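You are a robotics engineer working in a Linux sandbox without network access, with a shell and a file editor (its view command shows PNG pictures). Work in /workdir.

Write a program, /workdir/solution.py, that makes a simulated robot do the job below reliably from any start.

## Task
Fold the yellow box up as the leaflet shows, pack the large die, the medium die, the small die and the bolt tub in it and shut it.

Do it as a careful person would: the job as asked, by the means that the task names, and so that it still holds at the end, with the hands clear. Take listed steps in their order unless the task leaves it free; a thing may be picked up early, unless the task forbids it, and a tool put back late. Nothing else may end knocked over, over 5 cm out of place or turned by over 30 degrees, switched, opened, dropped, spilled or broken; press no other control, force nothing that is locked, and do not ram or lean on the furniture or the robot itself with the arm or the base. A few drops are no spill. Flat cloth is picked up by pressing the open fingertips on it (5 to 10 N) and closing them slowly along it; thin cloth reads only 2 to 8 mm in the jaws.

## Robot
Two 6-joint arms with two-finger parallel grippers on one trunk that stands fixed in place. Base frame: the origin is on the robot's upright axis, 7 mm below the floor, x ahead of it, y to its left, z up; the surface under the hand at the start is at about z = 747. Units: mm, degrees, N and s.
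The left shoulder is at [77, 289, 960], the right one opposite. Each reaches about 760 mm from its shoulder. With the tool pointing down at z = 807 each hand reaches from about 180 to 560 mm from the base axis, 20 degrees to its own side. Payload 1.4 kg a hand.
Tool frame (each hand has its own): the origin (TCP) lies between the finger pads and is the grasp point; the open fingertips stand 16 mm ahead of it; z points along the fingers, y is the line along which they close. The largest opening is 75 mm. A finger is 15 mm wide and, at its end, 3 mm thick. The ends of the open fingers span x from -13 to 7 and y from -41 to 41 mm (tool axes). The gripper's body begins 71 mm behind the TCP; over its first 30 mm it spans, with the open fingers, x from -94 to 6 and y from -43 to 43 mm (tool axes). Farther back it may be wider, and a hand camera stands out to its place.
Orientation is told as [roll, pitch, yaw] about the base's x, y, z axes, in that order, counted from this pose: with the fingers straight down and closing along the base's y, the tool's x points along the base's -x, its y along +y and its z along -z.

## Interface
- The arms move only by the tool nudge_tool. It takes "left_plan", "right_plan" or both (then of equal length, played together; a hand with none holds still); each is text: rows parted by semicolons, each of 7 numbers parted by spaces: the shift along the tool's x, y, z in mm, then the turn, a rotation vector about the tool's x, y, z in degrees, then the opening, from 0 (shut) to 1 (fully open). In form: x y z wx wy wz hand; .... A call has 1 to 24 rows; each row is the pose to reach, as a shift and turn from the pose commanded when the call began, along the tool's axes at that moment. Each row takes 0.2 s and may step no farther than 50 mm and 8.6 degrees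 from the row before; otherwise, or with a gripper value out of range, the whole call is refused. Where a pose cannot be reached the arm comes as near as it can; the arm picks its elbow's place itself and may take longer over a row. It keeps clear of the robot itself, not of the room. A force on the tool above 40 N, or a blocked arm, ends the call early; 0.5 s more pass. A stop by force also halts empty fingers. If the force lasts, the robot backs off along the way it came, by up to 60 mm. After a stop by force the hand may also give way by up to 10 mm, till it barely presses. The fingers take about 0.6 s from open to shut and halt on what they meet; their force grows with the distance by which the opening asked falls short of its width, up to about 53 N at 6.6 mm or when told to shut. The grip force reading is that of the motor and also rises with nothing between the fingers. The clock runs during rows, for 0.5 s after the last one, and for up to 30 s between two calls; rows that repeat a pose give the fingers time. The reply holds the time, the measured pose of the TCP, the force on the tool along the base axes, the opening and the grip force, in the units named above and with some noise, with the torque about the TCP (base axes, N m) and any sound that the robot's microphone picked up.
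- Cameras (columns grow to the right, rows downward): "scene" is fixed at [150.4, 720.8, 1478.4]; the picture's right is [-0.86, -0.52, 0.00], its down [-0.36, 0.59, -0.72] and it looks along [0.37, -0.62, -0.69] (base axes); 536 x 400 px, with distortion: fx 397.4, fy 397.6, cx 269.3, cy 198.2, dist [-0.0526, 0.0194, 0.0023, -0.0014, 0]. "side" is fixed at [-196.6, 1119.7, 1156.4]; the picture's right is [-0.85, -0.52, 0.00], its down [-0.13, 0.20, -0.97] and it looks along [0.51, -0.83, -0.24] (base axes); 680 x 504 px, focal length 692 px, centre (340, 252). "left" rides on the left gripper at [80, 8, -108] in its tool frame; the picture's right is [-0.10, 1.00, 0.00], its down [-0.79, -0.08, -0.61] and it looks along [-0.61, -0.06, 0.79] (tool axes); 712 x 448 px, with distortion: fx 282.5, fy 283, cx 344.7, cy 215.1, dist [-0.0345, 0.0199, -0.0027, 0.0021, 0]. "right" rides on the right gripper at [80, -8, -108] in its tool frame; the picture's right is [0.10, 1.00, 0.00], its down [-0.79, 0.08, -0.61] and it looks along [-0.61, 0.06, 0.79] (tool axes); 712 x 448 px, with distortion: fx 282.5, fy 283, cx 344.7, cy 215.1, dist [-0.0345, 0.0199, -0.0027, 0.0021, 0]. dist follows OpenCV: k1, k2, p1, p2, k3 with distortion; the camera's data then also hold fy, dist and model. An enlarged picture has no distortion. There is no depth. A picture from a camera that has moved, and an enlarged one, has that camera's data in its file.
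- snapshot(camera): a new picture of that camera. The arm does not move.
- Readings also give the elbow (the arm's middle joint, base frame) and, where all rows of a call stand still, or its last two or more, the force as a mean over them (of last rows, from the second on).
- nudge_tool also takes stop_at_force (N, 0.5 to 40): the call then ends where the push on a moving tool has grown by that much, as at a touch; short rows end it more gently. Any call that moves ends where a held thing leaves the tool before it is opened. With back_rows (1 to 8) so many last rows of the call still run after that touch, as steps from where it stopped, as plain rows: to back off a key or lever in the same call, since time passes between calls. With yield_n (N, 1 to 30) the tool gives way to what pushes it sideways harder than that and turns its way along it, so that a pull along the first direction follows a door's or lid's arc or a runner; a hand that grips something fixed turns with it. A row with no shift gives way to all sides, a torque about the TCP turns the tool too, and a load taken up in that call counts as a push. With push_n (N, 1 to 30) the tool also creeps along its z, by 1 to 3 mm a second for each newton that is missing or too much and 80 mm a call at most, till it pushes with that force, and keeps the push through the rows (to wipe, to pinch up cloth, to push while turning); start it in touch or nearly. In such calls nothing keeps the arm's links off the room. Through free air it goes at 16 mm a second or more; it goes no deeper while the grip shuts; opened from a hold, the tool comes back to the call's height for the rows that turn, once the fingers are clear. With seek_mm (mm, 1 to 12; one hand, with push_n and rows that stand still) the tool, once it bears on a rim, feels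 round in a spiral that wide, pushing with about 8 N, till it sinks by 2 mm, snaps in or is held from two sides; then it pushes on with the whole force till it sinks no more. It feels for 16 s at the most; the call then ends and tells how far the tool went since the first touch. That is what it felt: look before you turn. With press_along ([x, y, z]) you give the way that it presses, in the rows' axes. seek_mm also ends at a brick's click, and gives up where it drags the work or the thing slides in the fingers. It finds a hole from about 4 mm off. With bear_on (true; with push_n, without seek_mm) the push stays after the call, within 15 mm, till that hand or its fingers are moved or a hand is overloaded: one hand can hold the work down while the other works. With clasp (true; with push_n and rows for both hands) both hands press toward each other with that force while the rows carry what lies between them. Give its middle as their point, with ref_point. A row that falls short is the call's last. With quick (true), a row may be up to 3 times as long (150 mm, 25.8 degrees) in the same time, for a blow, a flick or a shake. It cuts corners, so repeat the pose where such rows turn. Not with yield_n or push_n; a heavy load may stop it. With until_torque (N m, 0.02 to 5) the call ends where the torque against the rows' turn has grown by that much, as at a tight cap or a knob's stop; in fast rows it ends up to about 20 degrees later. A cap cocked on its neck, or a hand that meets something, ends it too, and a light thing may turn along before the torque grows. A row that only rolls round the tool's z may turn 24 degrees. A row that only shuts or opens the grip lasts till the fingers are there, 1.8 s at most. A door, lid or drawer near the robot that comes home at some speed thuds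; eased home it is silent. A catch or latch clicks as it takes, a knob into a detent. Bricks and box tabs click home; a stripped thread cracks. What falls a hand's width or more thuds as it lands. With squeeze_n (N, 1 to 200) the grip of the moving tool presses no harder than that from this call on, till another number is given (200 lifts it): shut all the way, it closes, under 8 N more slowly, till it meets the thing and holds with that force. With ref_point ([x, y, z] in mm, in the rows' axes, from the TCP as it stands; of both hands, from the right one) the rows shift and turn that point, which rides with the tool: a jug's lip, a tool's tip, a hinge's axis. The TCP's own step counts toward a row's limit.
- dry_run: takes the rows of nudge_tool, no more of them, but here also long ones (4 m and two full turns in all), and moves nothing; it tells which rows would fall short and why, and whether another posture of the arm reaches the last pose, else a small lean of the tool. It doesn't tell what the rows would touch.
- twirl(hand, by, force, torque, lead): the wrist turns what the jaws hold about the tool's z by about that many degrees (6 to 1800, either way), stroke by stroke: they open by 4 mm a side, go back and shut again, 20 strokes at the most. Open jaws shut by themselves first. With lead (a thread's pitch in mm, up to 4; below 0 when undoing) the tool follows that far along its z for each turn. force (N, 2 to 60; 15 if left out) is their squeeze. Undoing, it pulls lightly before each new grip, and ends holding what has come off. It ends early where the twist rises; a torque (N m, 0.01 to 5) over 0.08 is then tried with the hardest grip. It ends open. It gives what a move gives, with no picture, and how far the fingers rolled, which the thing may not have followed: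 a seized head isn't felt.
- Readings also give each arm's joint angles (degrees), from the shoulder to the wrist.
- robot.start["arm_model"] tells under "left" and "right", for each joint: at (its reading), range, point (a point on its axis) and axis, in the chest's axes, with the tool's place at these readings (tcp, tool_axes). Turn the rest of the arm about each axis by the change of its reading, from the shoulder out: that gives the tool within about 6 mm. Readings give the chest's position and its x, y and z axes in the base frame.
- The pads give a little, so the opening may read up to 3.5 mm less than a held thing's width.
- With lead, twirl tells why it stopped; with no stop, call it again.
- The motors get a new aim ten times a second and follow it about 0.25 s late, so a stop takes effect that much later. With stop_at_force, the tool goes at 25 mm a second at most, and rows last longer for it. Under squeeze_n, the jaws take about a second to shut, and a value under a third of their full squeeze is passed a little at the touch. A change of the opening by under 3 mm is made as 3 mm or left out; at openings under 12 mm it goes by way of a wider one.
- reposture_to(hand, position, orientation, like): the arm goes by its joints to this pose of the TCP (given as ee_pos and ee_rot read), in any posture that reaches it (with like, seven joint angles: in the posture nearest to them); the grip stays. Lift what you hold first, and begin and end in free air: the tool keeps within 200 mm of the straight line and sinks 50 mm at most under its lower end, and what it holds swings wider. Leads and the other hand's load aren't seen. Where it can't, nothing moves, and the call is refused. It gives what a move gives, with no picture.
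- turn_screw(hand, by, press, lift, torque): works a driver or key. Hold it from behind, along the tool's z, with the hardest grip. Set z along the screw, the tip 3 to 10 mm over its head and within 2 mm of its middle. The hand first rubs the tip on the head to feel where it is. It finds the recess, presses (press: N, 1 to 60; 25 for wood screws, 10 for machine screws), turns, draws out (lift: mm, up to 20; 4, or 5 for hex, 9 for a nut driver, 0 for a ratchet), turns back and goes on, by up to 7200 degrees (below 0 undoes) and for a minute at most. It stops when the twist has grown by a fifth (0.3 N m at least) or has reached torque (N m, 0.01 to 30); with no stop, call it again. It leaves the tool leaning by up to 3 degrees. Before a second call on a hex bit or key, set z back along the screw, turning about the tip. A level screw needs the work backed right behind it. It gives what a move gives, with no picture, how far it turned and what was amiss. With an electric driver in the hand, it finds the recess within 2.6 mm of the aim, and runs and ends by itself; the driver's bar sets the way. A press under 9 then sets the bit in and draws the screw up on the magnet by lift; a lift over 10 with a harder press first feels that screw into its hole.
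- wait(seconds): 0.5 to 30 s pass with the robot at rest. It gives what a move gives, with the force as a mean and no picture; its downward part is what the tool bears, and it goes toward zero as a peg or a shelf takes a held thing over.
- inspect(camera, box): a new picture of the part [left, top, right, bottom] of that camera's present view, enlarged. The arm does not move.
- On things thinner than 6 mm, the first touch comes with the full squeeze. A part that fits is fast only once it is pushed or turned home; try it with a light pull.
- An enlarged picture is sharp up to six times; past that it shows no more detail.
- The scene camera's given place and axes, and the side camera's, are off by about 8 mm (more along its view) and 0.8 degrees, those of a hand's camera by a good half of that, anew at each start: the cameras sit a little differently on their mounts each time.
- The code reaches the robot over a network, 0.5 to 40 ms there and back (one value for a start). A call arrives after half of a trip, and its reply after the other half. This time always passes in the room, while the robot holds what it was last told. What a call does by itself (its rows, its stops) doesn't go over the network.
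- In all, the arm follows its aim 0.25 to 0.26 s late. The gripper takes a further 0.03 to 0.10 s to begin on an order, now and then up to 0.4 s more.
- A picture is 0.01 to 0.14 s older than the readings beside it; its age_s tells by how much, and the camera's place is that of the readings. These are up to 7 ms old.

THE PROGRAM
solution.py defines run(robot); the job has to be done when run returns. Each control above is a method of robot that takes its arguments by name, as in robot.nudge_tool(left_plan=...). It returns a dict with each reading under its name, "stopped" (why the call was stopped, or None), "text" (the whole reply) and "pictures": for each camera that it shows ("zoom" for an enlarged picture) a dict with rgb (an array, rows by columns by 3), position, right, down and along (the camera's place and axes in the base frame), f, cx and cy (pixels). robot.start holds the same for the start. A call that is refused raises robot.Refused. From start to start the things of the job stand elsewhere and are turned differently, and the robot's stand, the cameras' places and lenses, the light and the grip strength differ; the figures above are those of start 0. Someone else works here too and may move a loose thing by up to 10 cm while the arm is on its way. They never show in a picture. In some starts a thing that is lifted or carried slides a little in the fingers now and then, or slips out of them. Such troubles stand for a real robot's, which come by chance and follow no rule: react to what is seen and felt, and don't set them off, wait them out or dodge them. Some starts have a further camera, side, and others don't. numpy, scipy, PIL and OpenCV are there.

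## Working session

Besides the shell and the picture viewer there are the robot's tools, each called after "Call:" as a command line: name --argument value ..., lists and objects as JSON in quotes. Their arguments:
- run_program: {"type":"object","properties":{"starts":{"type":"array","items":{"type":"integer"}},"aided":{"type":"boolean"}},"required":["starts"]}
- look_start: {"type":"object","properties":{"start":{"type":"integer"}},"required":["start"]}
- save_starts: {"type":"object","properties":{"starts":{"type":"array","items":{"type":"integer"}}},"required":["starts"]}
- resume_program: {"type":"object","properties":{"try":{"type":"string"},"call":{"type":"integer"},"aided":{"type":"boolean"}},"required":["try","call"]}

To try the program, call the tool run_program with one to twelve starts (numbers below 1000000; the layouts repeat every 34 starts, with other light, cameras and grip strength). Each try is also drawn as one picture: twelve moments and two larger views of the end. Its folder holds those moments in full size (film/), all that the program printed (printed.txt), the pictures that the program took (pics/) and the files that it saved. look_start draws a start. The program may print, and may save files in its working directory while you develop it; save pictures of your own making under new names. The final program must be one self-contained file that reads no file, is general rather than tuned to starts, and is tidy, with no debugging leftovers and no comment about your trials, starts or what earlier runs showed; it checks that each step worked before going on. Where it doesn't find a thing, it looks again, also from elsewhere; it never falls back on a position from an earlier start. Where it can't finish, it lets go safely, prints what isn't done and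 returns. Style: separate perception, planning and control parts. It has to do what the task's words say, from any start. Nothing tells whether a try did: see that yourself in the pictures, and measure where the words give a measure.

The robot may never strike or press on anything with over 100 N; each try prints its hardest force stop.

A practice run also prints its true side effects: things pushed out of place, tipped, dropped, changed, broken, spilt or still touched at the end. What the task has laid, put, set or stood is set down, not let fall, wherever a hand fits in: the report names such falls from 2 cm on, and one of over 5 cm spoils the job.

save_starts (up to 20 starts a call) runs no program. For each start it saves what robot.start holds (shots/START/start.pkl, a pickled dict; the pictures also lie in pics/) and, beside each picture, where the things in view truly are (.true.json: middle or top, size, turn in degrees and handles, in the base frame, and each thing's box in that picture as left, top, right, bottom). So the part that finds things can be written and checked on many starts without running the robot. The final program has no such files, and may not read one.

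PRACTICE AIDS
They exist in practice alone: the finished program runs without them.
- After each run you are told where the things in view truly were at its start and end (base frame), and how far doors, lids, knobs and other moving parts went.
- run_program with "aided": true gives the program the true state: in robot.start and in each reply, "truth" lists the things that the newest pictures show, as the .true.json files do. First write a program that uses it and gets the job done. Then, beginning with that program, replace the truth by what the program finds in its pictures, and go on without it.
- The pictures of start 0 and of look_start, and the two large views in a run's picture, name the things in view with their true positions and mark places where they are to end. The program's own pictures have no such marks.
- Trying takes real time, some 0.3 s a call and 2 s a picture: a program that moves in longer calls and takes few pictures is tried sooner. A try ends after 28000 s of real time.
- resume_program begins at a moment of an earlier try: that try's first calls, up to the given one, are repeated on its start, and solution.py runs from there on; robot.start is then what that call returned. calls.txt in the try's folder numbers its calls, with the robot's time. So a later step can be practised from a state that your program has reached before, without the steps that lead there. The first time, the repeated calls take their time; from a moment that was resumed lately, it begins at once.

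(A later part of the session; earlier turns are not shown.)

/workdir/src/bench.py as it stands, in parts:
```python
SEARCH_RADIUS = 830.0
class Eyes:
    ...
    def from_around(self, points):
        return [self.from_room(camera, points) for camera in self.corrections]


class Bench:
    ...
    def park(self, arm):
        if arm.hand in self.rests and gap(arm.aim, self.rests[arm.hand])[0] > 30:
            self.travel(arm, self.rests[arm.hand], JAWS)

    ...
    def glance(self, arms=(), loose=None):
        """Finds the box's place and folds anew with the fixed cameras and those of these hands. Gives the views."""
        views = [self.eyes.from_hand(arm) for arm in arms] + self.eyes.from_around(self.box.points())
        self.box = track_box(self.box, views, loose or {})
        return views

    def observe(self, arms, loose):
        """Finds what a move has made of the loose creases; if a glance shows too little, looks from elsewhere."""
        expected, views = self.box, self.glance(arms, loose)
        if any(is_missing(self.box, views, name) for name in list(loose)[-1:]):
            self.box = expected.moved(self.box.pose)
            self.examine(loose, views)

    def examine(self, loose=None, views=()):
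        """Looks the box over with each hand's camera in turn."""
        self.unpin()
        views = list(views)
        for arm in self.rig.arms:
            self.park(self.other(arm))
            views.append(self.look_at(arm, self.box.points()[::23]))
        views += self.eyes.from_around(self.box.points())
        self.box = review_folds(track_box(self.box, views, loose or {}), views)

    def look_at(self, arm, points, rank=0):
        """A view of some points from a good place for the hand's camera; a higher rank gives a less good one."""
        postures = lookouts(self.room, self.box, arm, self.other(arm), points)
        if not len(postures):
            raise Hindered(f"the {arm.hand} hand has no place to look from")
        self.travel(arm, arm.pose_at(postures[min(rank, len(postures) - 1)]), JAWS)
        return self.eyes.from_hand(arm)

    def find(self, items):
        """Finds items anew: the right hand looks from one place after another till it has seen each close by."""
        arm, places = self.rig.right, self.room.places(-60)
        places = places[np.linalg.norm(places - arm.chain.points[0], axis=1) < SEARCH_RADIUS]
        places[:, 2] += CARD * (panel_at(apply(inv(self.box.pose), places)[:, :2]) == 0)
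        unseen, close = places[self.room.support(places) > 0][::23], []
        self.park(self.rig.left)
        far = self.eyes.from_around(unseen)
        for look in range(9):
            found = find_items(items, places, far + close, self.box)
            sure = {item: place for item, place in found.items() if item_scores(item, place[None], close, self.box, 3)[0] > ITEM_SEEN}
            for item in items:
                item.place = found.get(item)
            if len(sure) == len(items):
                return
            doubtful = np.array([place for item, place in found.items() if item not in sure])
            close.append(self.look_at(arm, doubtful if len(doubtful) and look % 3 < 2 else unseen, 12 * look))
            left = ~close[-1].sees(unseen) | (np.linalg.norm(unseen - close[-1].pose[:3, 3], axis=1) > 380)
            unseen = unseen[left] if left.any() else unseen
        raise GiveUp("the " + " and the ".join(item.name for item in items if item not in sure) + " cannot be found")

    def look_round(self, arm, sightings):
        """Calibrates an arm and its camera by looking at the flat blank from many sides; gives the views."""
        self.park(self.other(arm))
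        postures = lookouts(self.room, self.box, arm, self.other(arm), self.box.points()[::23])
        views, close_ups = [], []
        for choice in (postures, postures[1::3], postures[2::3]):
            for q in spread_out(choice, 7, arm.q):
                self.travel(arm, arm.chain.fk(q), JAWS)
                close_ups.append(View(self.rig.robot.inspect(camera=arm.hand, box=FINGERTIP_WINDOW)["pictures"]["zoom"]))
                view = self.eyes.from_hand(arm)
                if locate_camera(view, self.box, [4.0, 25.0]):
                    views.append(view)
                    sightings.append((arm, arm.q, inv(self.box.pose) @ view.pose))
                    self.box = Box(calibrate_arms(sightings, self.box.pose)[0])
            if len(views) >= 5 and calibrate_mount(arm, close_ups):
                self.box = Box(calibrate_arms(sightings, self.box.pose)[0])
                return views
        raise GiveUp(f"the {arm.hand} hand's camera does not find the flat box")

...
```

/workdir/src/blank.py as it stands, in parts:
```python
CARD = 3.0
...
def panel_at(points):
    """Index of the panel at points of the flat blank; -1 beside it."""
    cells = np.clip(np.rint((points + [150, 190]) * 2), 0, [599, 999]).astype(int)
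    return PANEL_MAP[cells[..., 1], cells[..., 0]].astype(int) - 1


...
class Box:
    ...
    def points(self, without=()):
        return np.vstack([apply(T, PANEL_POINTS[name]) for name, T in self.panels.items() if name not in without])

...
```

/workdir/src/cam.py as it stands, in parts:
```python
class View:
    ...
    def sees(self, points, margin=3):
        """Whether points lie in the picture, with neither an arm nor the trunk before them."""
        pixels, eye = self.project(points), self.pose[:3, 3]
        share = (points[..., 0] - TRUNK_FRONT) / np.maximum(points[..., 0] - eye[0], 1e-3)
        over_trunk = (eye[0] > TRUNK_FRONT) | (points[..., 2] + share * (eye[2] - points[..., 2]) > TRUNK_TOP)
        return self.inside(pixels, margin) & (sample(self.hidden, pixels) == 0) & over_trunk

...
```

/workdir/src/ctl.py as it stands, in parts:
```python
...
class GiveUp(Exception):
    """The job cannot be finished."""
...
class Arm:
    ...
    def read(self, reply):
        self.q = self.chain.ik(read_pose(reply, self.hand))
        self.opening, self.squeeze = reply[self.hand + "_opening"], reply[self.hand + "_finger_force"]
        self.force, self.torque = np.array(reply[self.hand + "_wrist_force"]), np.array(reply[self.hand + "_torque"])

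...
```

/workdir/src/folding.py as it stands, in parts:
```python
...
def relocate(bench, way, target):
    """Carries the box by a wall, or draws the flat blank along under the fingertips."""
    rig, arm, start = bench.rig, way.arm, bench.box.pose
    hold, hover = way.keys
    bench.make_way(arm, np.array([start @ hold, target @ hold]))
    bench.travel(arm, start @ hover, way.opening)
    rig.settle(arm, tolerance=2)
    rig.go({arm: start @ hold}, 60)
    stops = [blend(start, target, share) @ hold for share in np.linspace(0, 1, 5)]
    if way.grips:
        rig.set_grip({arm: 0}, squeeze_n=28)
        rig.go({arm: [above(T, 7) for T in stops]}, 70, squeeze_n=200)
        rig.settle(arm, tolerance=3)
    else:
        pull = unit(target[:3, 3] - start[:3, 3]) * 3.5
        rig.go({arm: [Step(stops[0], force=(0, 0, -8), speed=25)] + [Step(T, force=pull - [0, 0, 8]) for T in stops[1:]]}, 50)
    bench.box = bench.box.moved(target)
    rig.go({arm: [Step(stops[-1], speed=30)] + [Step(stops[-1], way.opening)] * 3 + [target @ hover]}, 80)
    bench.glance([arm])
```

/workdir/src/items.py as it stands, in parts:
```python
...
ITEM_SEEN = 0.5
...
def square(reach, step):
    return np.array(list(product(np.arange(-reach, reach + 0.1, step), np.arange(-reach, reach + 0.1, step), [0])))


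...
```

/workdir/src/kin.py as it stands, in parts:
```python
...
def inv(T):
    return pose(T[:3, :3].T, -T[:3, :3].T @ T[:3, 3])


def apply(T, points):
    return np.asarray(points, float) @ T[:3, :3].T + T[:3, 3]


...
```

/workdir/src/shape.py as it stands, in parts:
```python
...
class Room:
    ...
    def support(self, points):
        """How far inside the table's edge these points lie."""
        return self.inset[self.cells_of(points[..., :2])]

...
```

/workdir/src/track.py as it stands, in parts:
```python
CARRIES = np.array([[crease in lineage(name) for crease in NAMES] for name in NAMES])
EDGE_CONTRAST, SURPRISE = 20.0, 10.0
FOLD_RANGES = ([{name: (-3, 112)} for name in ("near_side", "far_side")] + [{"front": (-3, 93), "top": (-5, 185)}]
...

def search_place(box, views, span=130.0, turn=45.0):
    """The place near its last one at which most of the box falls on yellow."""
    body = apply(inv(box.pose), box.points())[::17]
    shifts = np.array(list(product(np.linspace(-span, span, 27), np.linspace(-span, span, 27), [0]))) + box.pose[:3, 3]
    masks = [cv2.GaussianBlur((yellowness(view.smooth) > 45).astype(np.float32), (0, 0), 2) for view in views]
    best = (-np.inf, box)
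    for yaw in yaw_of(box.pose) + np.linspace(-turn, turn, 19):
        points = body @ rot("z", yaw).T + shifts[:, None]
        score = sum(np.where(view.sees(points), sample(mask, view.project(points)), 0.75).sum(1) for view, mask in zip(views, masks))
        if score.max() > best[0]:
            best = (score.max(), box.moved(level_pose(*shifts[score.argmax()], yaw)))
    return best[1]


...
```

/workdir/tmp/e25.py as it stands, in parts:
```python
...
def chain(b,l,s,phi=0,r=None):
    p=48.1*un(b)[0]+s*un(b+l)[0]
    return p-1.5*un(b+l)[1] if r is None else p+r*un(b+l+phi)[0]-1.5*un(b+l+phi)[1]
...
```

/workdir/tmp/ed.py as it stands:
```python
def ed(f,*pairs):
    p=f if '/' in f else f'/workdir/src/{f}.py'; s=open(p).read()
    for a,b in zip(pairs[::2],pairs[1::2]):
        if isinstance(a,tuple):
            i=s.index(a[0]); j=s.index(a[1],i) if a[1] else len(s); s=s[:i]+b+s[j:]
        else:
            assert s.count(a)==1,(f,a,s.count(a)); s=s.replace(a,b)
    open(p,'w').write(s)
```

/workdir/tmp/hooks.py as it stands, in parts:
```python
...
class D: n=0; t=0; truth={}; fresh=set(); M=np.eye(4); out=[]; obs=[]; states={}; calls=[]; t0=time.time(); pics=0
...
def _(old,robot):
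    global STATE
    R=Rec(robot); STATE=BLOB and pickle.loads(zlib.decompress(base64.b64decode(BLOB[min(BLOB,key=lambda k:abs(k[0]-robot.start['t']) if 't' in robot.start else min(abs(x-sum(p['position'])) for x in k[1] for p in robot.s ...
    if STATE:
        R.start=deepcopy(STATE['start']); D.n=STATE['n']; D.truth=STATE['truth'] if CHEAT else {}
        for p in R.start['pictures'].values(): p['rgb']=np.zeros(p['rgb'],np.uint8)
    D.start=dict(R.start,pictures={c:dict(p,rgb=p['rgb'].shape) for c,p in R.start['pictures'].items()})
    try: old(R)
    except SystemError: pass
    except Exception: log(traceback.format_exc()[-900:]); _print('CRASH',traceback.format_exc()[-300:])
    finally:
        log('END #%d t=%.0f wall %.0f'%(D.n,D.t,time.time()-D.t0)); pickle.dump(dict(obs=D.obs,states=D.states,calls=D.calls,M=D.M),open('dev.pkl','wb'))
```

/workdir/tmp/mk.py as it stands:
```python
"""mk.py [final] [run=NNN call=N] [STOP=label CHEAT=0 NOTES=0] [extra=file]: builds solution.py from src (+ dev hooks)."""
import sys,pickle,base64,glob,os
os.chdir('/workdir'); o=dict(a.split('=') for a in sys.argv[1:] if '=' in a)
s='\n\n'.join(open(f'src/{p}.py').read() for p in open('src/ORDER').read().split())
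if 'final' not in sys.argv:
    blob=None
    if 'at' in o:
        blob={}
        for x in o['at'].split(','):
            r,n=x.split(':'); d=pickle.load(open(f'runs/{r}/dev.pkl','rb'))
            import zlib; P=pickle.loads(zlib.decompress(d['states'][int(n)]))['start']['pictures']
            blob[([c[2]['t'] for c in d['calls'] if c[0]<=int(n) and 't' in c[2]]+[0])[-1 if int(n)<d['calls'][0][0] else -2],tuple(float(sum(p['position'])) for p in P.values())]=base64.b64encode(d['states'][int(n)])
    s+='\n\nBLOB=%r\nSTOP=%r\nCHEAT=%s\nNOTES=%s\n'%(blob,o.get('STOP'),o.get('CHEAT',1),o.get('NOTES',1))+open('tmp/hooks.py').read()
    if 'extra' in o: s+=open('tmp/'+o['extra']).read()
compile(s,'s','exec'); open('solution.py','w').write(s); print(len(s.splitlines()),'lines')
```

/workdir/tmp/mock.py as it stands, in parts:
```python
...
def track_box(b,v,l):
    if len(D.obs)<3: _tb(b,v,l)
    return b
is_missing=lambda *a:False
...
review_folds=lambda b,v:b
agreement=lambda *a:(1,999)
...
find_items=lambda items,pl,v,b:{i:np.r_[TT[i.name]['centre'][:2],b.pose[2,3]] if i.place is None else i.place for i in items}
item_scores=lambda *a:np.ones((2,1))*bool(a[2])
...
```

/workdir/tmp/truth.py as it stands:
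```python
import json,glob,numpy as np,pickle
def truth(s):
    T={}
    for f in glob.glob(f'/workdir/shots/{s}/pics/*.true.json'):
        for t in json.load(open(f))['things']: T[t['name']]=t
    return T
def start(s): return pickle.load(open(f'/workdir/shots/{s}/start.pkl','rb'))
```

```bash
cd /workdir && cat > tmp/e.py <<'EOF'
exec(open('tmp/ed.py').read())
ed('track', "EDGE_CONTRAST, SURPRISE = 20.0, 10.0", "EDGE_CONTRAST, SURPRISE, BOX_SEEN = 20.0, 10.0, 0.25",
 "def search_place(", '''def is_seen(box, views):
    return agreement(box, views)[0] > BOX_SEEN


def search_place(''')
ed('bench', '''        self.box = track_box(self.box, views, loose or {})
        return views
''', '''        if is_seen(found := track_box(self.box, views, loose or {}), views):
            self.box = found
        return views
''', "if any(is_missing(self.box, views, name) for name in list(loose)[-1:]):", "if not is_seen(self.box, views) or any(is_missing(self.box, views, name) for name in list(loose)[-1:]):",
'''        self.box = review_folds(track_box(self.box, views, loose or {}), views)
''', '''        if not is_seen(found := review_folds(track_box(self.box, views, loose or {}), views), views):
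            raise GiveUp("the box is not to be seen on the table")
        self.box = found
''', ('    def find(self, items):', '    def look_round('), '''    def find(self, items):
        """Finds items anew: the right hand looks where they seem to be, where they were, and then at all the rest of the table."""
        arm, places = self.rig.right, self.room.places(-60)
        places = places[np.linalg.norm(places - arm.chain.points[0], axis=1) < SEARCH_RADIUS]
        places[:, 2] += CARD * (panel_at(apply(inv(self.box.pose), places)[:, :2]) == 0)
        unseen, close = places[self.room.support(places) > 0][::23], []
        former = {item: item.place for item in items if item.place is not None}
        for each in self.rig.arms:
            self.park(each)
        far = self.eyes.from_around(unseen)
        for look in range(14):
            found = find_items(items, places, far + close, self.box)
            missing = [item for item in items
                       if item not in found or item_scores(item, found[item][None], close, self.box, 3)[0] < ITEM_SEEN]
            for item in items:
                item.place = found.get(item, former.get(item))
            if not missing:
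                return
            likely = [item.place for item in missing if item in found or item in former and look < 4]
            focus = likely[look % len(likely)] if likely and look % 3 < 2 else unseen[unseen[:, 1].argmin()] + [0, 80, 0]
            distances = np.linalg.norm(unseen - focus, axis=1)
            close.append(self.look_at(arm, focus + square(40, 40), 6 * look))
            left = (distances > 90) & ~(close[-1].sees(unseen) & (distances < 250))
            unseen = unseen[left] if left.any() else unseen
        raise GiveUp("the " + " and the ".join(item.name for item in missing) + " cannot be found")

''')
ed('folding', '''[target @ hover]}, 80)
    bench.glance([arm])''', '''[target @ hover]}, 80)
    bench.observe([arm], {})''')
EOF
python tmp/e.py; python tmp/mk.py CHEAT=0 NOTES=0; sed -n 1,12p tmp/mock.py | cut -c1-200; cat src/table.py
```

```text
2487 lines
# smoke test: kinematic robot, start pictures only
import sys,os; os.chdir('/tmp'); sys.path.insert(0,'/workdir/tmp')
from truth import start,truth
exec(open('/workdir/solution.py').read())
class Mock:
    Refused=ValueError
    def __init__(s,n): s.start=start(n); s.r={k:v for k,v in s.start.items() if k not in('pictures','truth')}; s.r['stopped']=None; s.T={h:read_pose(s.r,h) for h in('left','right')}; s.m={h:inv(s.T[h]
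    def put(s,h,T): s.T[h]=T; s.r[h+'_ee_pos']=T[:3,3]; s.r[h+'_ee_rot']=Rotation.from_matrix(T[:3,:3]@TOOL_DOWN).as_euler('xyz',degrees=True)
    def nudge_tool(s,**k):
        for h in s.T:
            if h+'_plan' in k: rows=k[h+'_plan'].split(';'); v=np.array(rows[-1].split(),float); s.put(h,s.T[h]@nudged(np.r_[v[3:6],v[:3]])); s.r[h+'_opening']=v[6]*75+.01
        s.r['t']+=.2*len(rows)+.5; return dict(s.r)
LEAFLET_HEIGHT, CLUTTER_HEIGHT = 300.0, 45.0


def tint(colours):
    """Two hue measures and the brightness of colours, each in units of what a table top varies by."""
    logs = np.log(colours + 6)
    return np.stack([logs[..., 0] - logs[..., 1], logs[..., 1] - logs[..., 2], logs.mean(-1)], -1) / [0.035, 0.045, 0.25]


def table_tint(view, box):
    """The commonest tint round the box, or None if the view shows too little of that."""
    cells = np.dstack([Room.CELLS, np.full(Room.CELLS.shape[:2], box.pose[2, 3])])[::2, ::2].reshape(-1, 3)
    away = cKDTree(box.points()[::3, :2]).query(cells[:, :2], distance_upper_bound=130)[0]
    colours = sample(view.smooth, view.project(cells[(away > 15) & (away < 120) & view.sees(cells)]))
    tints = tint(colours[(yellowness(colours) < 45) & (colours[:, 0] > 1.12 * colours[:, 2]) & (colours[:, 2] < 165)])
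    if len(tints) < 30:
        return None
    alike = np.linalg.norm(tints[:, None] - tints, axis=-1) < 2
    return tints[alike[alike.sum(1).argmax()]].mean(0)


def disc(radius):
    size = 2 * int(radius / Room.CELL) + 1
    return cv2.getStructuringElement(cv2.MORPH_ELLIPSE, (size, size))


def morphed(mask, operation, radius):
    return cv2.morphologyEx(mask.astype(np.uint8), operation, disc(radius)) > 0


def hull_of(mask):
    hull = np.zeros(mask.shape, np.uint8)
    if mask.any():
        cv2.fillConvexPoly(hull, cv2.convexHull(np.argwhere(mask)[:, ::-1].astype(np.int32)), 1)
    return hull > 0


def within_edge(evidence, middle, heading):
    """The cells on this side of the table's edge that lies about so from its middle: where the evidence for table drops most."""
    best = (-np.inf, None)
    for angle in heading + np.arange(-24, 25):
        bins = np.clip((Room.CELLS - middle) @ [cosd(angle), sind(angle)] / Room.CELL, 0, 150).astype(int)
        drops = np.convolve(np.bincount(bins.ravel(), evidence.ravel(), 151)[1:-1], [-1, -2, -3, -4, 4, 3, 2, 1], "valid")
        best = max(best, (drops.max(), bins < drops.argmax() + 5), key=lambda edge: edge[0])
    return best[1]


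def map_room(views, box):
    """Maps the table round the flat blank. What shows pale is a leaflet, and past the table's sides clutter may stand."""
    level = box.pose[2, 3]
    cells = np.dstack([Room.CELLS, np.full(Room.CELLS.shape[:2], level)])
    blank = cKDTree(box.points()[:, :2]).query(Room.CELLS, distance_upper_bound=30)[0]
    bare, pale, other = (np.zeros(blank.shape, int) for _ in range(3))
    for view in views:
        usual = table_tint(view, box)
        if usual is None:
            continue
        colours, seen = sample(view.smooth, view.project(cells)), view.sees(cells)
        unlike = cv2.blur(tint(colours) - usual, (2, 2))
        like = morphed(seen & (np.linalg.norm(unlike, axis=-1) < 2.8), cv2.MORPH_OPEN, 7)
        bare += like
        pale += morphed(seen & (unlike[..., 2] > 1.8) & (colours.min(-1) > 0.68 * colours.max(-1)), cv2.MORPH_OPEN, 7)
        other += seen & ~like
    labels = cv2.connectedComponents(((bare > 0) | (blank < 12)).astype(np.uint8), connectivity=4)[1]
    bare = (bare > 0) & (labels == labels[np.unravel_index(blank.argmin(), blank.shape)]) & (3 * bare >= other)
    table = hull_of(morphed(bare, cv2.MORPH_OPEN, 13) | (np.linalg.norm(Room.CELLS - box.pose[:2, 3], axis=-1) < 60))
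    sheets = morphed(morphed(pale > 0, cv2.MORPH_CLOSE, 50) & ~bare & (blank > 8), cv2.MORPH_OPEN, 32)
    evidence = np.where(bare, 1.0, -1.0 * (other > 0)) * (blank > 8) * ~sheets
    for heading in (180, -90):
        table &= within_edge(evidence, box.pose[:2, 3], heading)
    fixtures = np.minimum(3 * Room.CELL * distance_transform_edt(sheets), LEAFLET_HEIGHT)
    clutter = ~morphed(table, cv2.MORPH_DILATE, 30) & (blank > 25) & (apply(inv(box.pose), cells)[..., 1] > 250)
    return Room(level, table, np.maximum(fixtures, clutter * CLUTTER_HEIGHT))
```

```bash
cd /workdir && cat > tmp/e.py <<'EOF'
exec(open('tmp/ed.py').read())
ed('/workdir/tmp/hooks.py', "    D.start=dict(R.start,", "    if not STATE and int(abs(sum(R.start['pictures']['scene']['position']))*10)%2: R.start=dict(R.start,pictures={c:p for c,p in R.start['pictures'].items() if c!='side'})\n    D.start=dict(R.start,")
EOF
python tmp/e.py; python tmp/mk.py CHEAT=0 NOTES=1; timeout 200 python tmp/mock.py 3 80 2>&1 | tail -4 | cut -c1-200
```

```text
2488 lines
```

Call:
run_program --starts '[35,37,40,48,61,44]' --aided true

```text
start 35: the program ran to its end; ended at 1909 s after 939 calls; force stops 0; side effects: none; picture: runs/126_start35/film.png
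truly, at the start (base frame, mm): yellow box middle [525.0, 206.0, 739.0], turned 23.0 degrees; large die middle [564.0, -11.0, 754.0], turned 168.0 degrees; yellow box inside top [524.0, 208.0, 741.0], turned 23.0 degrees; medium die middle [386.0, -36.0, 753.0], turned -171.0 degrees; small die middle [451.0, -69.0, 752.0], turned 135.0 degrees; bolt tub middle [378.0, 120.0, 753.0], turned -174.0 degrees; yellow box left back ear middle [386.0, 250.0, 739.0], turned to 0.0 degrees (shut 90.0, open 0.0); yellow box left lid wing middle [358.0, 340.0, 739.0], turned to 0.0 degrees (shut 90.0, open 0.0); yellow box left side middle [424.0, 162.0, 739.0], turned to 0.0 degrees (shut 90.0, open 0.0); yellow box back wall middle [487.0, 294.0, 739.0], turned to -0.0 degrees (shut 90.0, open 0.0); yellow box lid middle [451.0, 377.0, 739.0], turned to 0.0 degrees (shut 90.0, open 0.0); yellow box left front ear middle [463.0, 73.0, 739.0], turned to -0.0 degrees (shut 90.0, open 0.0); yellow box lid flap middle [417.0, 456.0, 739.0], turned to 0.0 degrees (shut 90.0, open 0.0); yellow box front wall middle [563.0, 118.0, 739.0], turned to -0.0 degrees (shut 90.0, open 0.0); yellow box right lid wing middle [541.0, 420.0, 739.0], turned to 0.0 degrees (shut 90.0, open 0.0); yellow box right back ear middle [588.0, 338.0, 739.0], turned to 0.0 degrees (shut 90.0, open 0.0)
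truly, at the end (base frame, mm): yellow box middle [398.0, 47.0, 739.0], turned 30.0 degrees; large die middle [415.0, 90.0, 757.0], turned -154.0 degrees; yellow box inside top [397.0, 49.0, 741.0], turned 30.0 degrees; medium die middle [352.0, 50.0, 756.0], turned -152.0 degrees; small die middle [375.0, 7.0, 755.0], turned -37.0 degrees; bolt tub middle [437.0, 49.0, 756.0], turned 14.0 degrees; yellow box back wall middle [362.0, 110.0, 763.0], turned to 87.6 degrees (shut 90.0, open 0.0); yellow box right back ear middle [415.0, 136.0, 763.0], turned to 89.9 degrees (shut 90.0, open 0.0); yellow box left back ear middle [312.0, 76.0, 763.0], turned to 89.9 degrees (shut 90.0, open 0.0); yellow box lid middle [395.0, 53.0, 784.0], turned to 95.2 degrees (shut 90.0, open 0.0); yellow box left front ear middle [383.0, -41.0, 763.0], turned to 89.6 degrees (shut 90.0, open 0.0); yellow box right lid wing middle [464.0, 91.0, 766.0], turned to 97.9 degrees (shut 90.0, open 0.0); yellow box right side middle [473.0, 91.0, 763.0], turned to 89.7 degrees (shut 90.0, open 0.0); yellow box left lid wing middle [326.0, 11.0, 766.0], turned to 95.6 degrees (shut 90.0, open 0.0); yellow box left side middle [323.0, 4.0, 763.0], turned to 89.7 degrees (shut 90.0, open 0.0)
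truly, parts that move: yellow box left back ear turns from 90 (shut) to 0 (open) degrees: 0 at the start, -20.6 to 164.3 on the way, 89.9 at the end; yellow box left lid wing turns from 90 (shut) to 0 (open) degrees: 0 at the start, 0 to 161.5 on the way, 95.6 at the end; yellow box left side turns from 90 (shut) to 0 (open) degrees: 0 at the start, 0 to 144.3 on the way, 89.7 at the end; yellow box back wall turns from 90 (shut) to 0 (open) degrees: -0 at the start, -0.7 to 90.6 on the way, 87.6 at the end; yellow box lid turns from 90 (shut) to 0 (open) degrees: 0 at the start, -0.7 to 95.2 on the way, 95.2 at the end; yellow box left front ear turns from 90 (shut) to 0 (open) degrees: -0 at the start, -21.2 to 161.5 on the way, 89.6 at the end; yellow box lid flap turns from 90 (shut) to 0 (open) degrees: 0 at the start, 0 to 106.8 on the way, 84.5 at the end; yellow box front wall turns from 90 (shut) to 0 (open) degrees: -0 at the start, -6 to 95.3 on the way, 89.4 at the end
The box is folded, packed and shut.

start 37: the program ran to its end; ended at 1624 s after 933 calls; force stops 1, the hardest at 40 N; side effects: none; picture: runs/126_start37/film.png
truly, at the start (base frame, mm): yellow box middle [302.0, 69.0, 733.0], turned 28.0 degrees; large die middle [486.0, -206.0, 748.0], turned 104.0 degrees; yellow box inside top [301.0, 70.0, 735.0], turned 28.0 degrees; medium die middle [428.0, -128.0, 747.0], turned 1.0 degrees; small die middle [556.0, 46.0, 746.0], turned 58.0 degrees; bolt tub middle [567.0, -61.0, 747.0], turned -37.0 degrees; yellow box left side middle [204.0, 17.0, 733.0], turned to -0.0 degrees (shut 90.0, open 0.0); yellow box back wall middle [257.0, 153.0, 733.0], turned to -0.0 degrees (shut 90.0, open 0.0); yellow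 box left back ear middle [160.0, 101.0, 733.0], turned to 0.0 degrees (shut 90.0, open 0.0); yellow box front wall middle [347.0, -16.0, 733.0], turned to -0.0 degrees (shut 90.0, open 0.0); yellow box left front ear middle [250.0, -69.0, 733.0], turned to -0.0 degrees (shut 90.0, open 0.0); yellow box wall top middle [360.0, -40.0, 733.0], turned to -0.0 degrees (shut 90.0, open 0.0); yellow box right side middle [400.0, 121.0, 733.0], turned to 0.0 degrees (shut 90.0, open 0.0); yellow box right back ear middle [354.0, 205.0, 733.0], turned to 0.0 degrees (shut 90.0, open 0.0); yellow box lid middle [214.0, 233.0, 733.0], turned to -0.0 degrees (shut 90.0, open 0.0); yellow box inner wall middle [373.0, -64.0, 733.0], turned to 0.0 degrees (shut 90.0, open 0.0)
truly, at the end (base frame, mm): yellow box middle [416.0, -33.0, 733.0], turned 9.0 degrees; large die middle [486.0, -206.0, 748.0], turned 104.0 degrees; yellow box inside top [416.0, -32.0, 735.0], turned 9.0 degrees; medium die middle [421.0, -156.0, 747.0], turned 41.0 degrees; small die middle [556.0, 46.0, 746.0], turned 58.0 degrees; bolt tub middle [567.0, -61.0, 747.0], turned -37.0 degrees; yellow box lid flap middle [373.0, 236.0, 734.0], turned to 0.6 degrees (shut 90.0, open 0.0); caddy middle [-22.0, 472.0, 745.0], turned -43.0 degrees; yellow box left lid wing middle [307.0, 141.0, 751.0], turned to 95.9 degrees (shut 90.0, open 0.0); die box leaflet middle [551.0, 284.0, 865.0], turned -48.0 degrees; yellow box lid middle [386.0, 151.0, 733.0], turned to 0.0 degrees (shut 90.0, open 0.0); yellow box left front ear middle [370.0, -110.0, 758.0], turned to 89.6 degrees (shut 90.0, open 0.0); yellow box right lid wing middle [466.0, 166.0, 751.0], turned to 93.4 degrees (shut 90.0, open 0.0);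 caddy leaflet middle [114.0, 747.0, 865.0], turned -43.0 degrees; yellow box wall top middle [427.0, -101.0, 781.0], turned to 92.8 degrees (shut 90.0, open 0.0); yellow box front wall middle [427.0, -104.0, 758.0], turned to 89.4 degrees (shut 90.0, open 0.0)
truly, parts that move: yellow box left side turns from 90 (shut) to 0 (open) degrees: -0 at the start, -0 to 148.1 on the way, 89.6 at the end; yellow box back wall turns from 90 (shut) to 0 (open) degrees: -0 at the start, -2 to 3.6 on the way, -0 at the end; yellow box left back ear turns from 90 (shut) to 0 (open) degrees: 0 at the start, -26.6 to 164.8 on the way, 90.9 at the end; yellow box front wall turns from 90 (shut) to 0 (open) degrees: -0 at the start, -8.1 to 91.5 on the way, 89.4 at the end; yellow box left front ear turns from 90 (shut) to 0 (open) degrees: -0 at the start, -26.4 to 163.3 on the way, 89.6 at the end; yellow box wall top turns from 90 (shut) to 0 (open) degrees: -0 at the start, -0 to 97.4 on the way, 92.8 at the end; yellow box right side turns from 90 (shut) to 0 (open) degrees: 0 at the start, 0 to 149.3 on the way, 89.6 at the end; yellow box right back ear turns from 90 (shut) to 0 (open) degrees: 0 at the start, -30.1 to 164.2 on the way, 89.6 at the end
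Trying again: stopped in row 2 (left hand): the force on the tool passed its limit at 40 N (the readings are from after the 
Not done: the flap does not fold

start 40: the program ran to its end; ended at 211 s after 96 calls; force stops 0; side effects: none; picture: runs/126_start40/film.png
truly, at the start (base frame, mm): yellow box middle [364.0, 117.0, 736.0], turned 26.0 degrees; large die middle [669.0, 3.0, 751.0], turned 122.0 degrees; yellow box inside top [363.0, 118.0, 737.0], turned 26.0 degrees; medium die middle [488.0, -173.0, 749.0], turned 60.0 degrees; small die middle [444.0, -103.0, 748.0], turned 62.0 degrees; bolt tub middle [593.0, -31.0, 750.0], turned 22.0 degrees; yellow box back wall middle [321.0, 203.0, 736.0], turned to -0.0 degrees (shut 90.0, open 0.0); yellow box left side middle [264.0, 68.0, 736.0], turned to 0.0 degrees (shut 90.0, open 0.0); yellow box left back ear middle [223.0, 154.0, 736.0], turned to 0.0 degrees (shut 90.0, open 0.0); yellow box front wall middle [406.0, 31.0, 736.0], turned to -0.0 degrees (shut 90.0, open 0.0); yellow box left front ear middle [308.0, -19.0, 736.0], turned to -0.0 degrees (shut 90.0, open 0.0); yellow box right side middle [463.0, 166.0, 736.0], turned to 0.0 degrees (shut 90.0, open 0.0); yellow box lid middle [281.0, 284.0, 736.0], turned to 0.0 degrees (shut 90.0, open 0.0); yellow box wall top middle [418.0, 6.0, 736.0], turned to -0.0 degrees (shut 90.0, open 0.0); yellow box right back ear middle [421.0, 251.0, 736.0], turned to 0.0 degrees (shut 90.0, open 0.0); yellow box left lid wing middle [190.0, 242.0, 736.0], turned to 0.0 degrees (shut 90.0, open 0.0)
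truly, at the end (base frame, mm): yellow box middle [364.0, 117.0, 736.0], turned 26.0 degrees; large die middle [669.0, 3.0, 751.0], turned 122.0 degrees; yellow box inside top [363.0, 118.0, 737.0], turned 26.0 degrees; medium die middle [488.0, -173.0, 749.0], turned 60.0 degrees; small die middle [444.0, -103.0, 748.0], turned 62.0 degrees; bolt tub middle [593.0, -31.0, 750.0], turned 22.0 degrees; yellow box lid flap middle [243.0, 361.0, 736.0], turned to 0.0 degrees (shut 90.0, open 0.0); yellow box lid middle [281.0, 284.0, 736.0], turned to 0.0 degrees (shut 90.0, open 0.0); yellow box right lid wing middle [370.0, 331.0, 736.0], turned to 0.0 degrees (shut 90.0, open 0.0); yellow box left lid wing middle [190.0, 242.0, 736.0], turned to 0.0 degrees (shut 90.0, open 0.0); yellow box back wall middle [321.0, 203.0, 736.0], turned to -0.0 degrees (shut 90.0, open 0.0); caddy middle [57.0, 533.0, 747.0], turned -51.0 degrees; yellow box right back ear middle [421.0, 251.0, 736.0], turned to 0.0 degrees (shut 90.0, open 0.0); yellow box left back ear middle [223.0, 154.0, 736.0], turned to 0.0 degrees (shut 90.0, open 0.0); die box leaflet middle [548.0, 330.0, 867.0], turned -62.0 degrees; yellow box right side middle [463.0, 166.0, 736.0], turned to 0.0 degrees (shut 90.0, open 0.0)
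truly, parts that move: yellow box back wall turns from 90 (shut) to 0 (open) degrees: -0 at the start, -0 to -0 on the way, -0 at the end; yellow box left side turns from 90 (shut) to 0 (open) degrees: 0 at the start, 0 to 0 on the way, 0 at the end; yellow box left back ear turns from 90 (shut) to 0 (open) degrees: 0 at the start, 0 to 0 on the way, 0 at the end; yellow box front wall turns from 90 (shut) to 0 (open) degrees: -0 at the start, -0 to -0 on the way, -0 at the end; yellow box left front ear turns from 90 (shut) to 0 (open) degrees: -0 at the start, -0 to -0 on the way, -0 at the end; yellow box right side turns from 90 (shut) to 0 (open) degrees: 0 at the start, 0 to 0 on the way, 0 at the end; yellow box lid turns from 90 (shut) to 0 (open) degrees: 0 at the start, 0 to 0 on the way, 0 at the end; yellow box wall top turns from 90 (shut) to 0 (open) degrees: -0 at the start, -0 to -0 on the way, -0 at the end
Not done: the medium die cannot be found

start 48: the program ran to its end; ended at 595 s after 349 calls; force stops 0; side effects: none; picture: runs/126_start48/film.png
truly, at the start (base frame, mm): yellow box middle [509.0, 215.0, 741.0], turned 10.0 degrees; large die middle [585.0, -47.0, 756.0], turned -90.0 degrees; yellow box inside top [509.0, 217.0, 742.0], turned 10.0 degrees; medium die middle [713.0, -37.0, 754.0], turned 5.0 degrees; small die middle [416.0, -11.0, 753.0], turned 124.0 degrees; bolt tub middle [679.0, -103.0, 755.0], turned -176.0 degrees; yellow box left side middle [400.0, 196.0, 741.0], turned to 0.0 degrees (shut 90.0, open 0.0); yellow box left back ear middle [384.0, 290.0, 741.0], turned to 0.0 degrees (shut 90.0, open 0.0); yellow box left front ear middle [417.0, 100.0, 741.0], turned to -0.0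 degrees (shut 90.0, open 0.0); yellow box left lid wing middle [379.0, 385.0, 741.0], turned to 0.0 degrees (shut 90.0, open 0.0); yellow box back wall middle [493.0, 310.0, 741.0], turned to -0.0 degrees (shut 90.0, open 0.0); yellow box front wall middle [526.0, 121.0, 741.0], turned to -0.0 degrees (shut 90.0, open 0.0); yellow box wall top middle [530.0, 94.0, 741.0], turned to -0.0 degrees (shut 90.0, open 0.0); yellow box lid middle [478.0, 399.0, 741.0], turned to -0.0 degrees (shut 90.0, open 0.0); yellow box inner wall middle [535.0, 67.0, 741.0], turned to 0.0 degrees (shut 90.0, open 0.0); yellow box right side middle [618.0, 234.0, 741.0], turned to 0.0 degrees (shut 90.0, open 0.0)
truly, at the end (base frame, mm): yellow box middle [472.0, 219.0, 741.0], turned 10.0 degrees; large die middle [585.0, -47.0, 756.0], turned -90.0 degrees; yellow box inside top [471.0, 221.0, 742.0], turned 10.0 degrees; medium die middle [713.0, -37.0, 754.0], turned 5.0 degrees; small die middle [416.0, -11.0, 753.0], turned 124.0 degrees; bolt tub middle [679.0, -103.0, 755.0], turned -176.0 degrees; yellow box left lid wing middle [339.0, 387.0, 741.0], turned to 0.0 degrees (shut 90.0, open 0.0); yellow box left back ear middle [346.0, 293.0, 741.0], turned to 0.0 degrees (shut 90.0, open 0.0); yellow box lid middle [438.0, 402.0, 741.0], turned to -0.0 degrees (shut 90.0, open 0.0); yellow box lid flap middle [423.0, 487.0, 741.0], turned to 0.0 degrees (shut 90.0, open 0.0); yellow box left side middle [363.0, 199.0, 741.0], turned to 0.0 degrees (shut 90.0, open 0.0); yellow box back wall middle [454.0, 313.0, 741.0], turned to 0.0 degrees (shut 90.0, open 0.0); yellow box right lid wing middle [536.0, 423.0, 741.0], turned to 0.0 degrees (shut 90.0, open 0.0); yellow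 box left front ear middle [380.0, 103.0, 741.0], turned to -0.0 degrees (shut 90.0, open 0.0); yellow box right back ear middle [563.0, 332.0, 741.0], turned to 0.0 degrees (shut 90.0, open 0.0); yellow box front wall middle [489.0, 125.0, 741.0], turned to 0.0 degrees (shut 90.0, open 0.0)
truly, parts that move: yellow box left side turns from 90 (shut) to 0 (open) degrees: 0 at the start, 0 to 0 on the way, 0 at the end; yellow box left back ear turns from 90 (shut) to 0 (open) degrees: 0 at the start, 0 to 0 on the way, 0 at the end; yellow box left front ear turns from 90 (shut) to 0 (open) degrees: -0 at the start, -0 to -0 on the way, -0 at the end; yellow box left lid wing turns from 90 (shut) to 0 (open) degrees: 0 at the start, 0 to 0 on the way, 0 at the end; yellow box back wall turns from 90 (shut) to 0 (open) degrees: -0 at the start, -0 to -0 on the way, 0 at the end; yellow box front wall turns from 90 (shut) to 0 (open) degrees: -0 at the start, -0 to -0 on the way, 0 at the end; yellow box wall top turns from 90 (shut) to 0 (open) degrees: -0 at the start, -0 to -0 on the way, -0 at the end; yellow box lid turns from 90 (shut) to 0 (open) degrees: -0 at the start, -0 to -0 on the way, -0 at the end
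Not done: the box is not folded up

start 61: the program ran to its end; ended at 27 s after 19 calls; force stops 0; side effects: none; picture: runs/126_start61/film.png
truly, at the start (base frame, mm): yellow box middle [471.0, 241.0, 739.0], turned 13.0 degrees; large die middle [434.0, -25.0, 754.0], turned 40.0 degrees; yellow box inside top [470.0, 243.0, 741.0], turned 13.0 degrees; medium die middle [684.0, 61.0, 753.0], turned -100.0 degrees; small die middle [568.0, -58.0, 752.0], turned 40.0 degrees; bolt tub middle [651.0, -70.0, 753.0], turned 147.0 degrees; yellow box left side middle [363.0, 217.0, 739.0], turned to 0.0 degrees (shut 90.0, open 0.0); yellow box left front ear middle [384.0, 122.0, 739.0], turned to -0.0 degrees (shut 90.0, open 0.0); yellow box left back ear middle [342.0, 310.0, 739.0], turned to 0.0 degrees (shut 90.0, open 0.0); yellow box front wall middle [491.0, 148.0, 739.0], turned to -0.0 degrees (shut 90.0, open 0.0); yellow box wall top middle [497.0, 121.0, 739.0], turned to -0.0 degrees (shut 90.0, open 0.0); yellow box inner wall middle [503.0, 95.0, 739.0], turned to 0.0 degrees (shut 90.0, open 0.0); yellow box back wall middle [450.0, 335.0, 739.0], turned to -0.0 degrees (shut 90.0, open 0.0); yellow box left lid wing middle [332.0, 404.0, 739.0], turned to 0.0 degrees (shut 90.0, open 0.0); yellow box lid middle [430.0, 423.0, 739.0], turned to 0.0 degrees (shut 90.0, open 0.0); yellow box right side middle [579.0, 266.0, 739.0], turned to 0.0 degrees (shut 90.0, open 0.0)
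truly, at the end (base frame, mm): yellow box middle [471.0, 241.0, 739.0], turned 13.0 degrees; large die middle [434.0, -25.0, 754.0], turned 40.0 degrees; yellow box inside top [470.0, 243.0, 741.0], turned 13.0 degrees; medium die middle [684.0, 61.0, 753.0], turned -100.0 degrees; small die middle [568.0, -58.0, 752.0], turned 40.0 degrees; bolt tub middle [651.0, -70.0, 753.0], turned 147.0 degrees; yellow box left lid wing middle [332.0, 404.0, 739.0], turned to 0.0 degrees (shut 90.0, open 0.0); yellow box lid middle [430.0, 423.0, 739.0], turned to 0.0 degrees (shut 90.0, open 0.0); yellow box left back ear middle [342.0, 310.0, 739.0], turned to 0.0 degrees (shut 90.0, open 0.0); yellow box back wall middle [450.0, 335.0, 739.0], turned to -0.0 degrees (shut 90.0, open 0.0); yellow box lid flap middle [411.0, 507.0, 739.0], turned to 0.0 degrees (shut 90.0, open 0.0); yellow box right lid wing middle [527.0, 448.0, 739.0], turned to 0.0 degrees (shut 90.0, open 0.0); yellow box left side middle [363.0, 217.0, 739.0], turned to 0.0 degrees (shut 90.0, open 0.0); yellow box right back ear middle [558.0, 358.0, 739.0], turned to 0.0 degrees (shut 90.0, open 0.0); yellow box right side middle [579.0, 266.0, 739.0], turned to 0.0 degrees (shut 90.0, open 0.0); yellow box left front ear middle [384.0, 122.0, 739.0], turned to -0.0 degrees (shut 90.0, open 0.0)
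truly, parts that move: yellow box left side turns from 90 (shut) to 0 (open) degrees: 0 at the start, 0 to 0 on the way, 0 at the end; yellow box left front ear turns from 90 (shut) to 0 (open) degrees: -0 at the start, -0 to -0 on the way, -0 at the end; yellow box left back ear turns from 90 (shut) to 0 (open) degrees: 0 at the start, 0 to 0 on the way, 0 at the end; yellow box front wall turns from 90 (shut) to 0 (open) degrees: -0 at the start, -0 to -0 on the way, -0 at the end; yellow box wall top turns from 90 (shut) to 0 (open) degrees: -0 at the start, -0 to -0 on the way, -0 at the end; yellow box inner wall turns from 90 (shut) to 0 (open) degrees: 0 at the start, 0 to 0 on the way, 0 at the end; yellow box back wall turns from 90 (shut) to 0 (open) degrees: -0 at the start, -0 to -0 on the way, -0 at the end; yellow box left lid wing turns from 90 (shut) to 0 (open) degrees: 0 at the start, 0 to 0 on the way, 0 at the end
Not done: left hand out of reach, approached as far as the arm can row 5 (row 5: the arm would meet the robot's body; sh

start 44: the program ran to its end; ended at 547 s after 329 calls; force stops 0; side effects: none; picture: runs/126_start44/film.png
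truly, at the start (base frame, mm): yellow box middle [433.0, 79.0, 733.0], turned 8.0 degrees; large die middle [606.0, -165.0, 748.0], turned -45.0 degrees; yellow box inside top [433.0, 81.0, 734.0], turned 8.0 degrees; medium die middle [403.0, -212.0, 746.0], turned 47.0 degrees; small die middle [490.0, -215.0, 745.0], turned 85.0 degrees; bolt tub middle [366.0, -135.0, 747.0], turned 47.0 degrees; yellow box left side middle [324.0, 64.0, 733.0], turned to 0.0 degrees (shut 90.0, open 0.0); yellow box left front ear middle [337.0, -32.0, 733.0], turned to -0.0 degrees (shut 90.0, open 0.0); yellow box left back ear middle [311.0, 159.0, 733.0], turned to 0.0 degrees (shut 90.0, open 0.0); yellow box inner wall middle [454.0, -69.0, 733.0], turned to 0.0 degrees (shut 90.0, open 0.0); yellow box wall top middle [450.0, -43.0, 733.0], turned to -0.0 degrees (shut 90.0, open 0.0); yellow box front wall middle [446.0, -15.0, 733.0], turned to -0.0 degrees (shut 90.0, open 0.0); yellow box back wall middle [420.0, 174.0, 733.0], turned to -0.0 degrees (shut 90.0, open 0.0); yellow box left lid wing middle [309.0, 253.0, 733.0], turned to 0.0 degrees (shut 90.0, open 0.0); yellow box lid middle [408.0, 264.0, 733.0], turned to -0.0 degrees (shut 90.0, open 0.0); yellow box right side middle [543.0, 94.0, 733.0], turned to 0.0 degrees (shut 90.0, open 0.0)
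truly, at the end (base frame, mm): yellow box middle [434.0, 80.0, 733.0], turned 7.0 degrees; large die middle [606.0, -165.0, 748.0], turned -45.0 degrees; yellow box inside top [434.0, 82.0, 734.0], turned 7.0 degrees; medium die middle [403.0, -212.0, 746.0], turned 47.0 degrees; small die middle [490.0, -215.0, 745.0], turned 85.0 degrees; bolt tub middle [366.0, -135.0, 747.0], turned 47.0 degrees; yellow box lid flap middle [399.0, 350.0, 733.0], turned to 0.0 degrees (shut 90.0, open 0.0); yellow box lid middle [410.0, 265.0, 733.0], turned to -0.0 degrees (shut 90.0, open 0.0); yellow box left lid wing middle [310.0, 255.0, 733.0], turned to 0.0 degrees (shut 90.0, open 0.0); yellow box right lid wing middle [509.0, 281.0, 733.0], turned to 0.0 degrees (shut 90.0, open 0.0); yellow box left back ear middle [330.0, 162.0, 756.0], turned to -6.2 degrees (shut 90.0, open 0.0); yellow box back wall middle [422.0, 175.0, 733.0], turned to 0.0 degrees (shut 90.0, open 0.0); caddy middle [451.0, 637.0, 744.0], turned -90.0 degrees; yellow box right back ear middle [531.0, 189.0, 733.0], turned to 0.0 degrees (shut 90.0, open 0.0); yellow box left side middle [345.0, 68.0, 757.0], turned to 82.4 degrees (shut 90.0, open 0.0); yellow box right side middle [544.0, 94.0, 733.0], turned to 0.0 degrees (shut 90.0, open 0.0)
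truly, parts that move: yellow box left side turns from 90 (shut) to 0 (open) degrees: 0 at the start, 0 to 145.2 on the way, 82.4 at the end; yellow box left front ear turns from 90 (shut) to 0 (open) degrees: -0 at the start, -22.7 to -0 on the way, -6.2 at the end; yellow box left back ear turns from 90 (shut) to 0 (open) degrees: 0 at the start, -22.7 to 0 on the way, -6.2 at the end; yellow box inner wall turns from 90 (shut) to 0 (open) degrees: 0 at the start, 0 to 0 on the way, -0 at the end; yellow box wall top turns from 90 (shut) to 0 (open) degrees: -0 at the start, -0 to -0 on the way, -0 at the end; yellow box front wall turns from 90 (shut) to 0 (open) degrees: -0 at the start, -0 to -0 on the way, 0 at the end; yellow box back wall turns from 90 (shut) to 0 (open) degrees: -0 at the start, -0 to -0 on the way, 0 at the end; yellow box left lid wing turns from 90 (shut) to 0 (open) degrees: 0 at the start, 0 to 0 on the way, 0 at the end
Not done: the far_side does not fold
```

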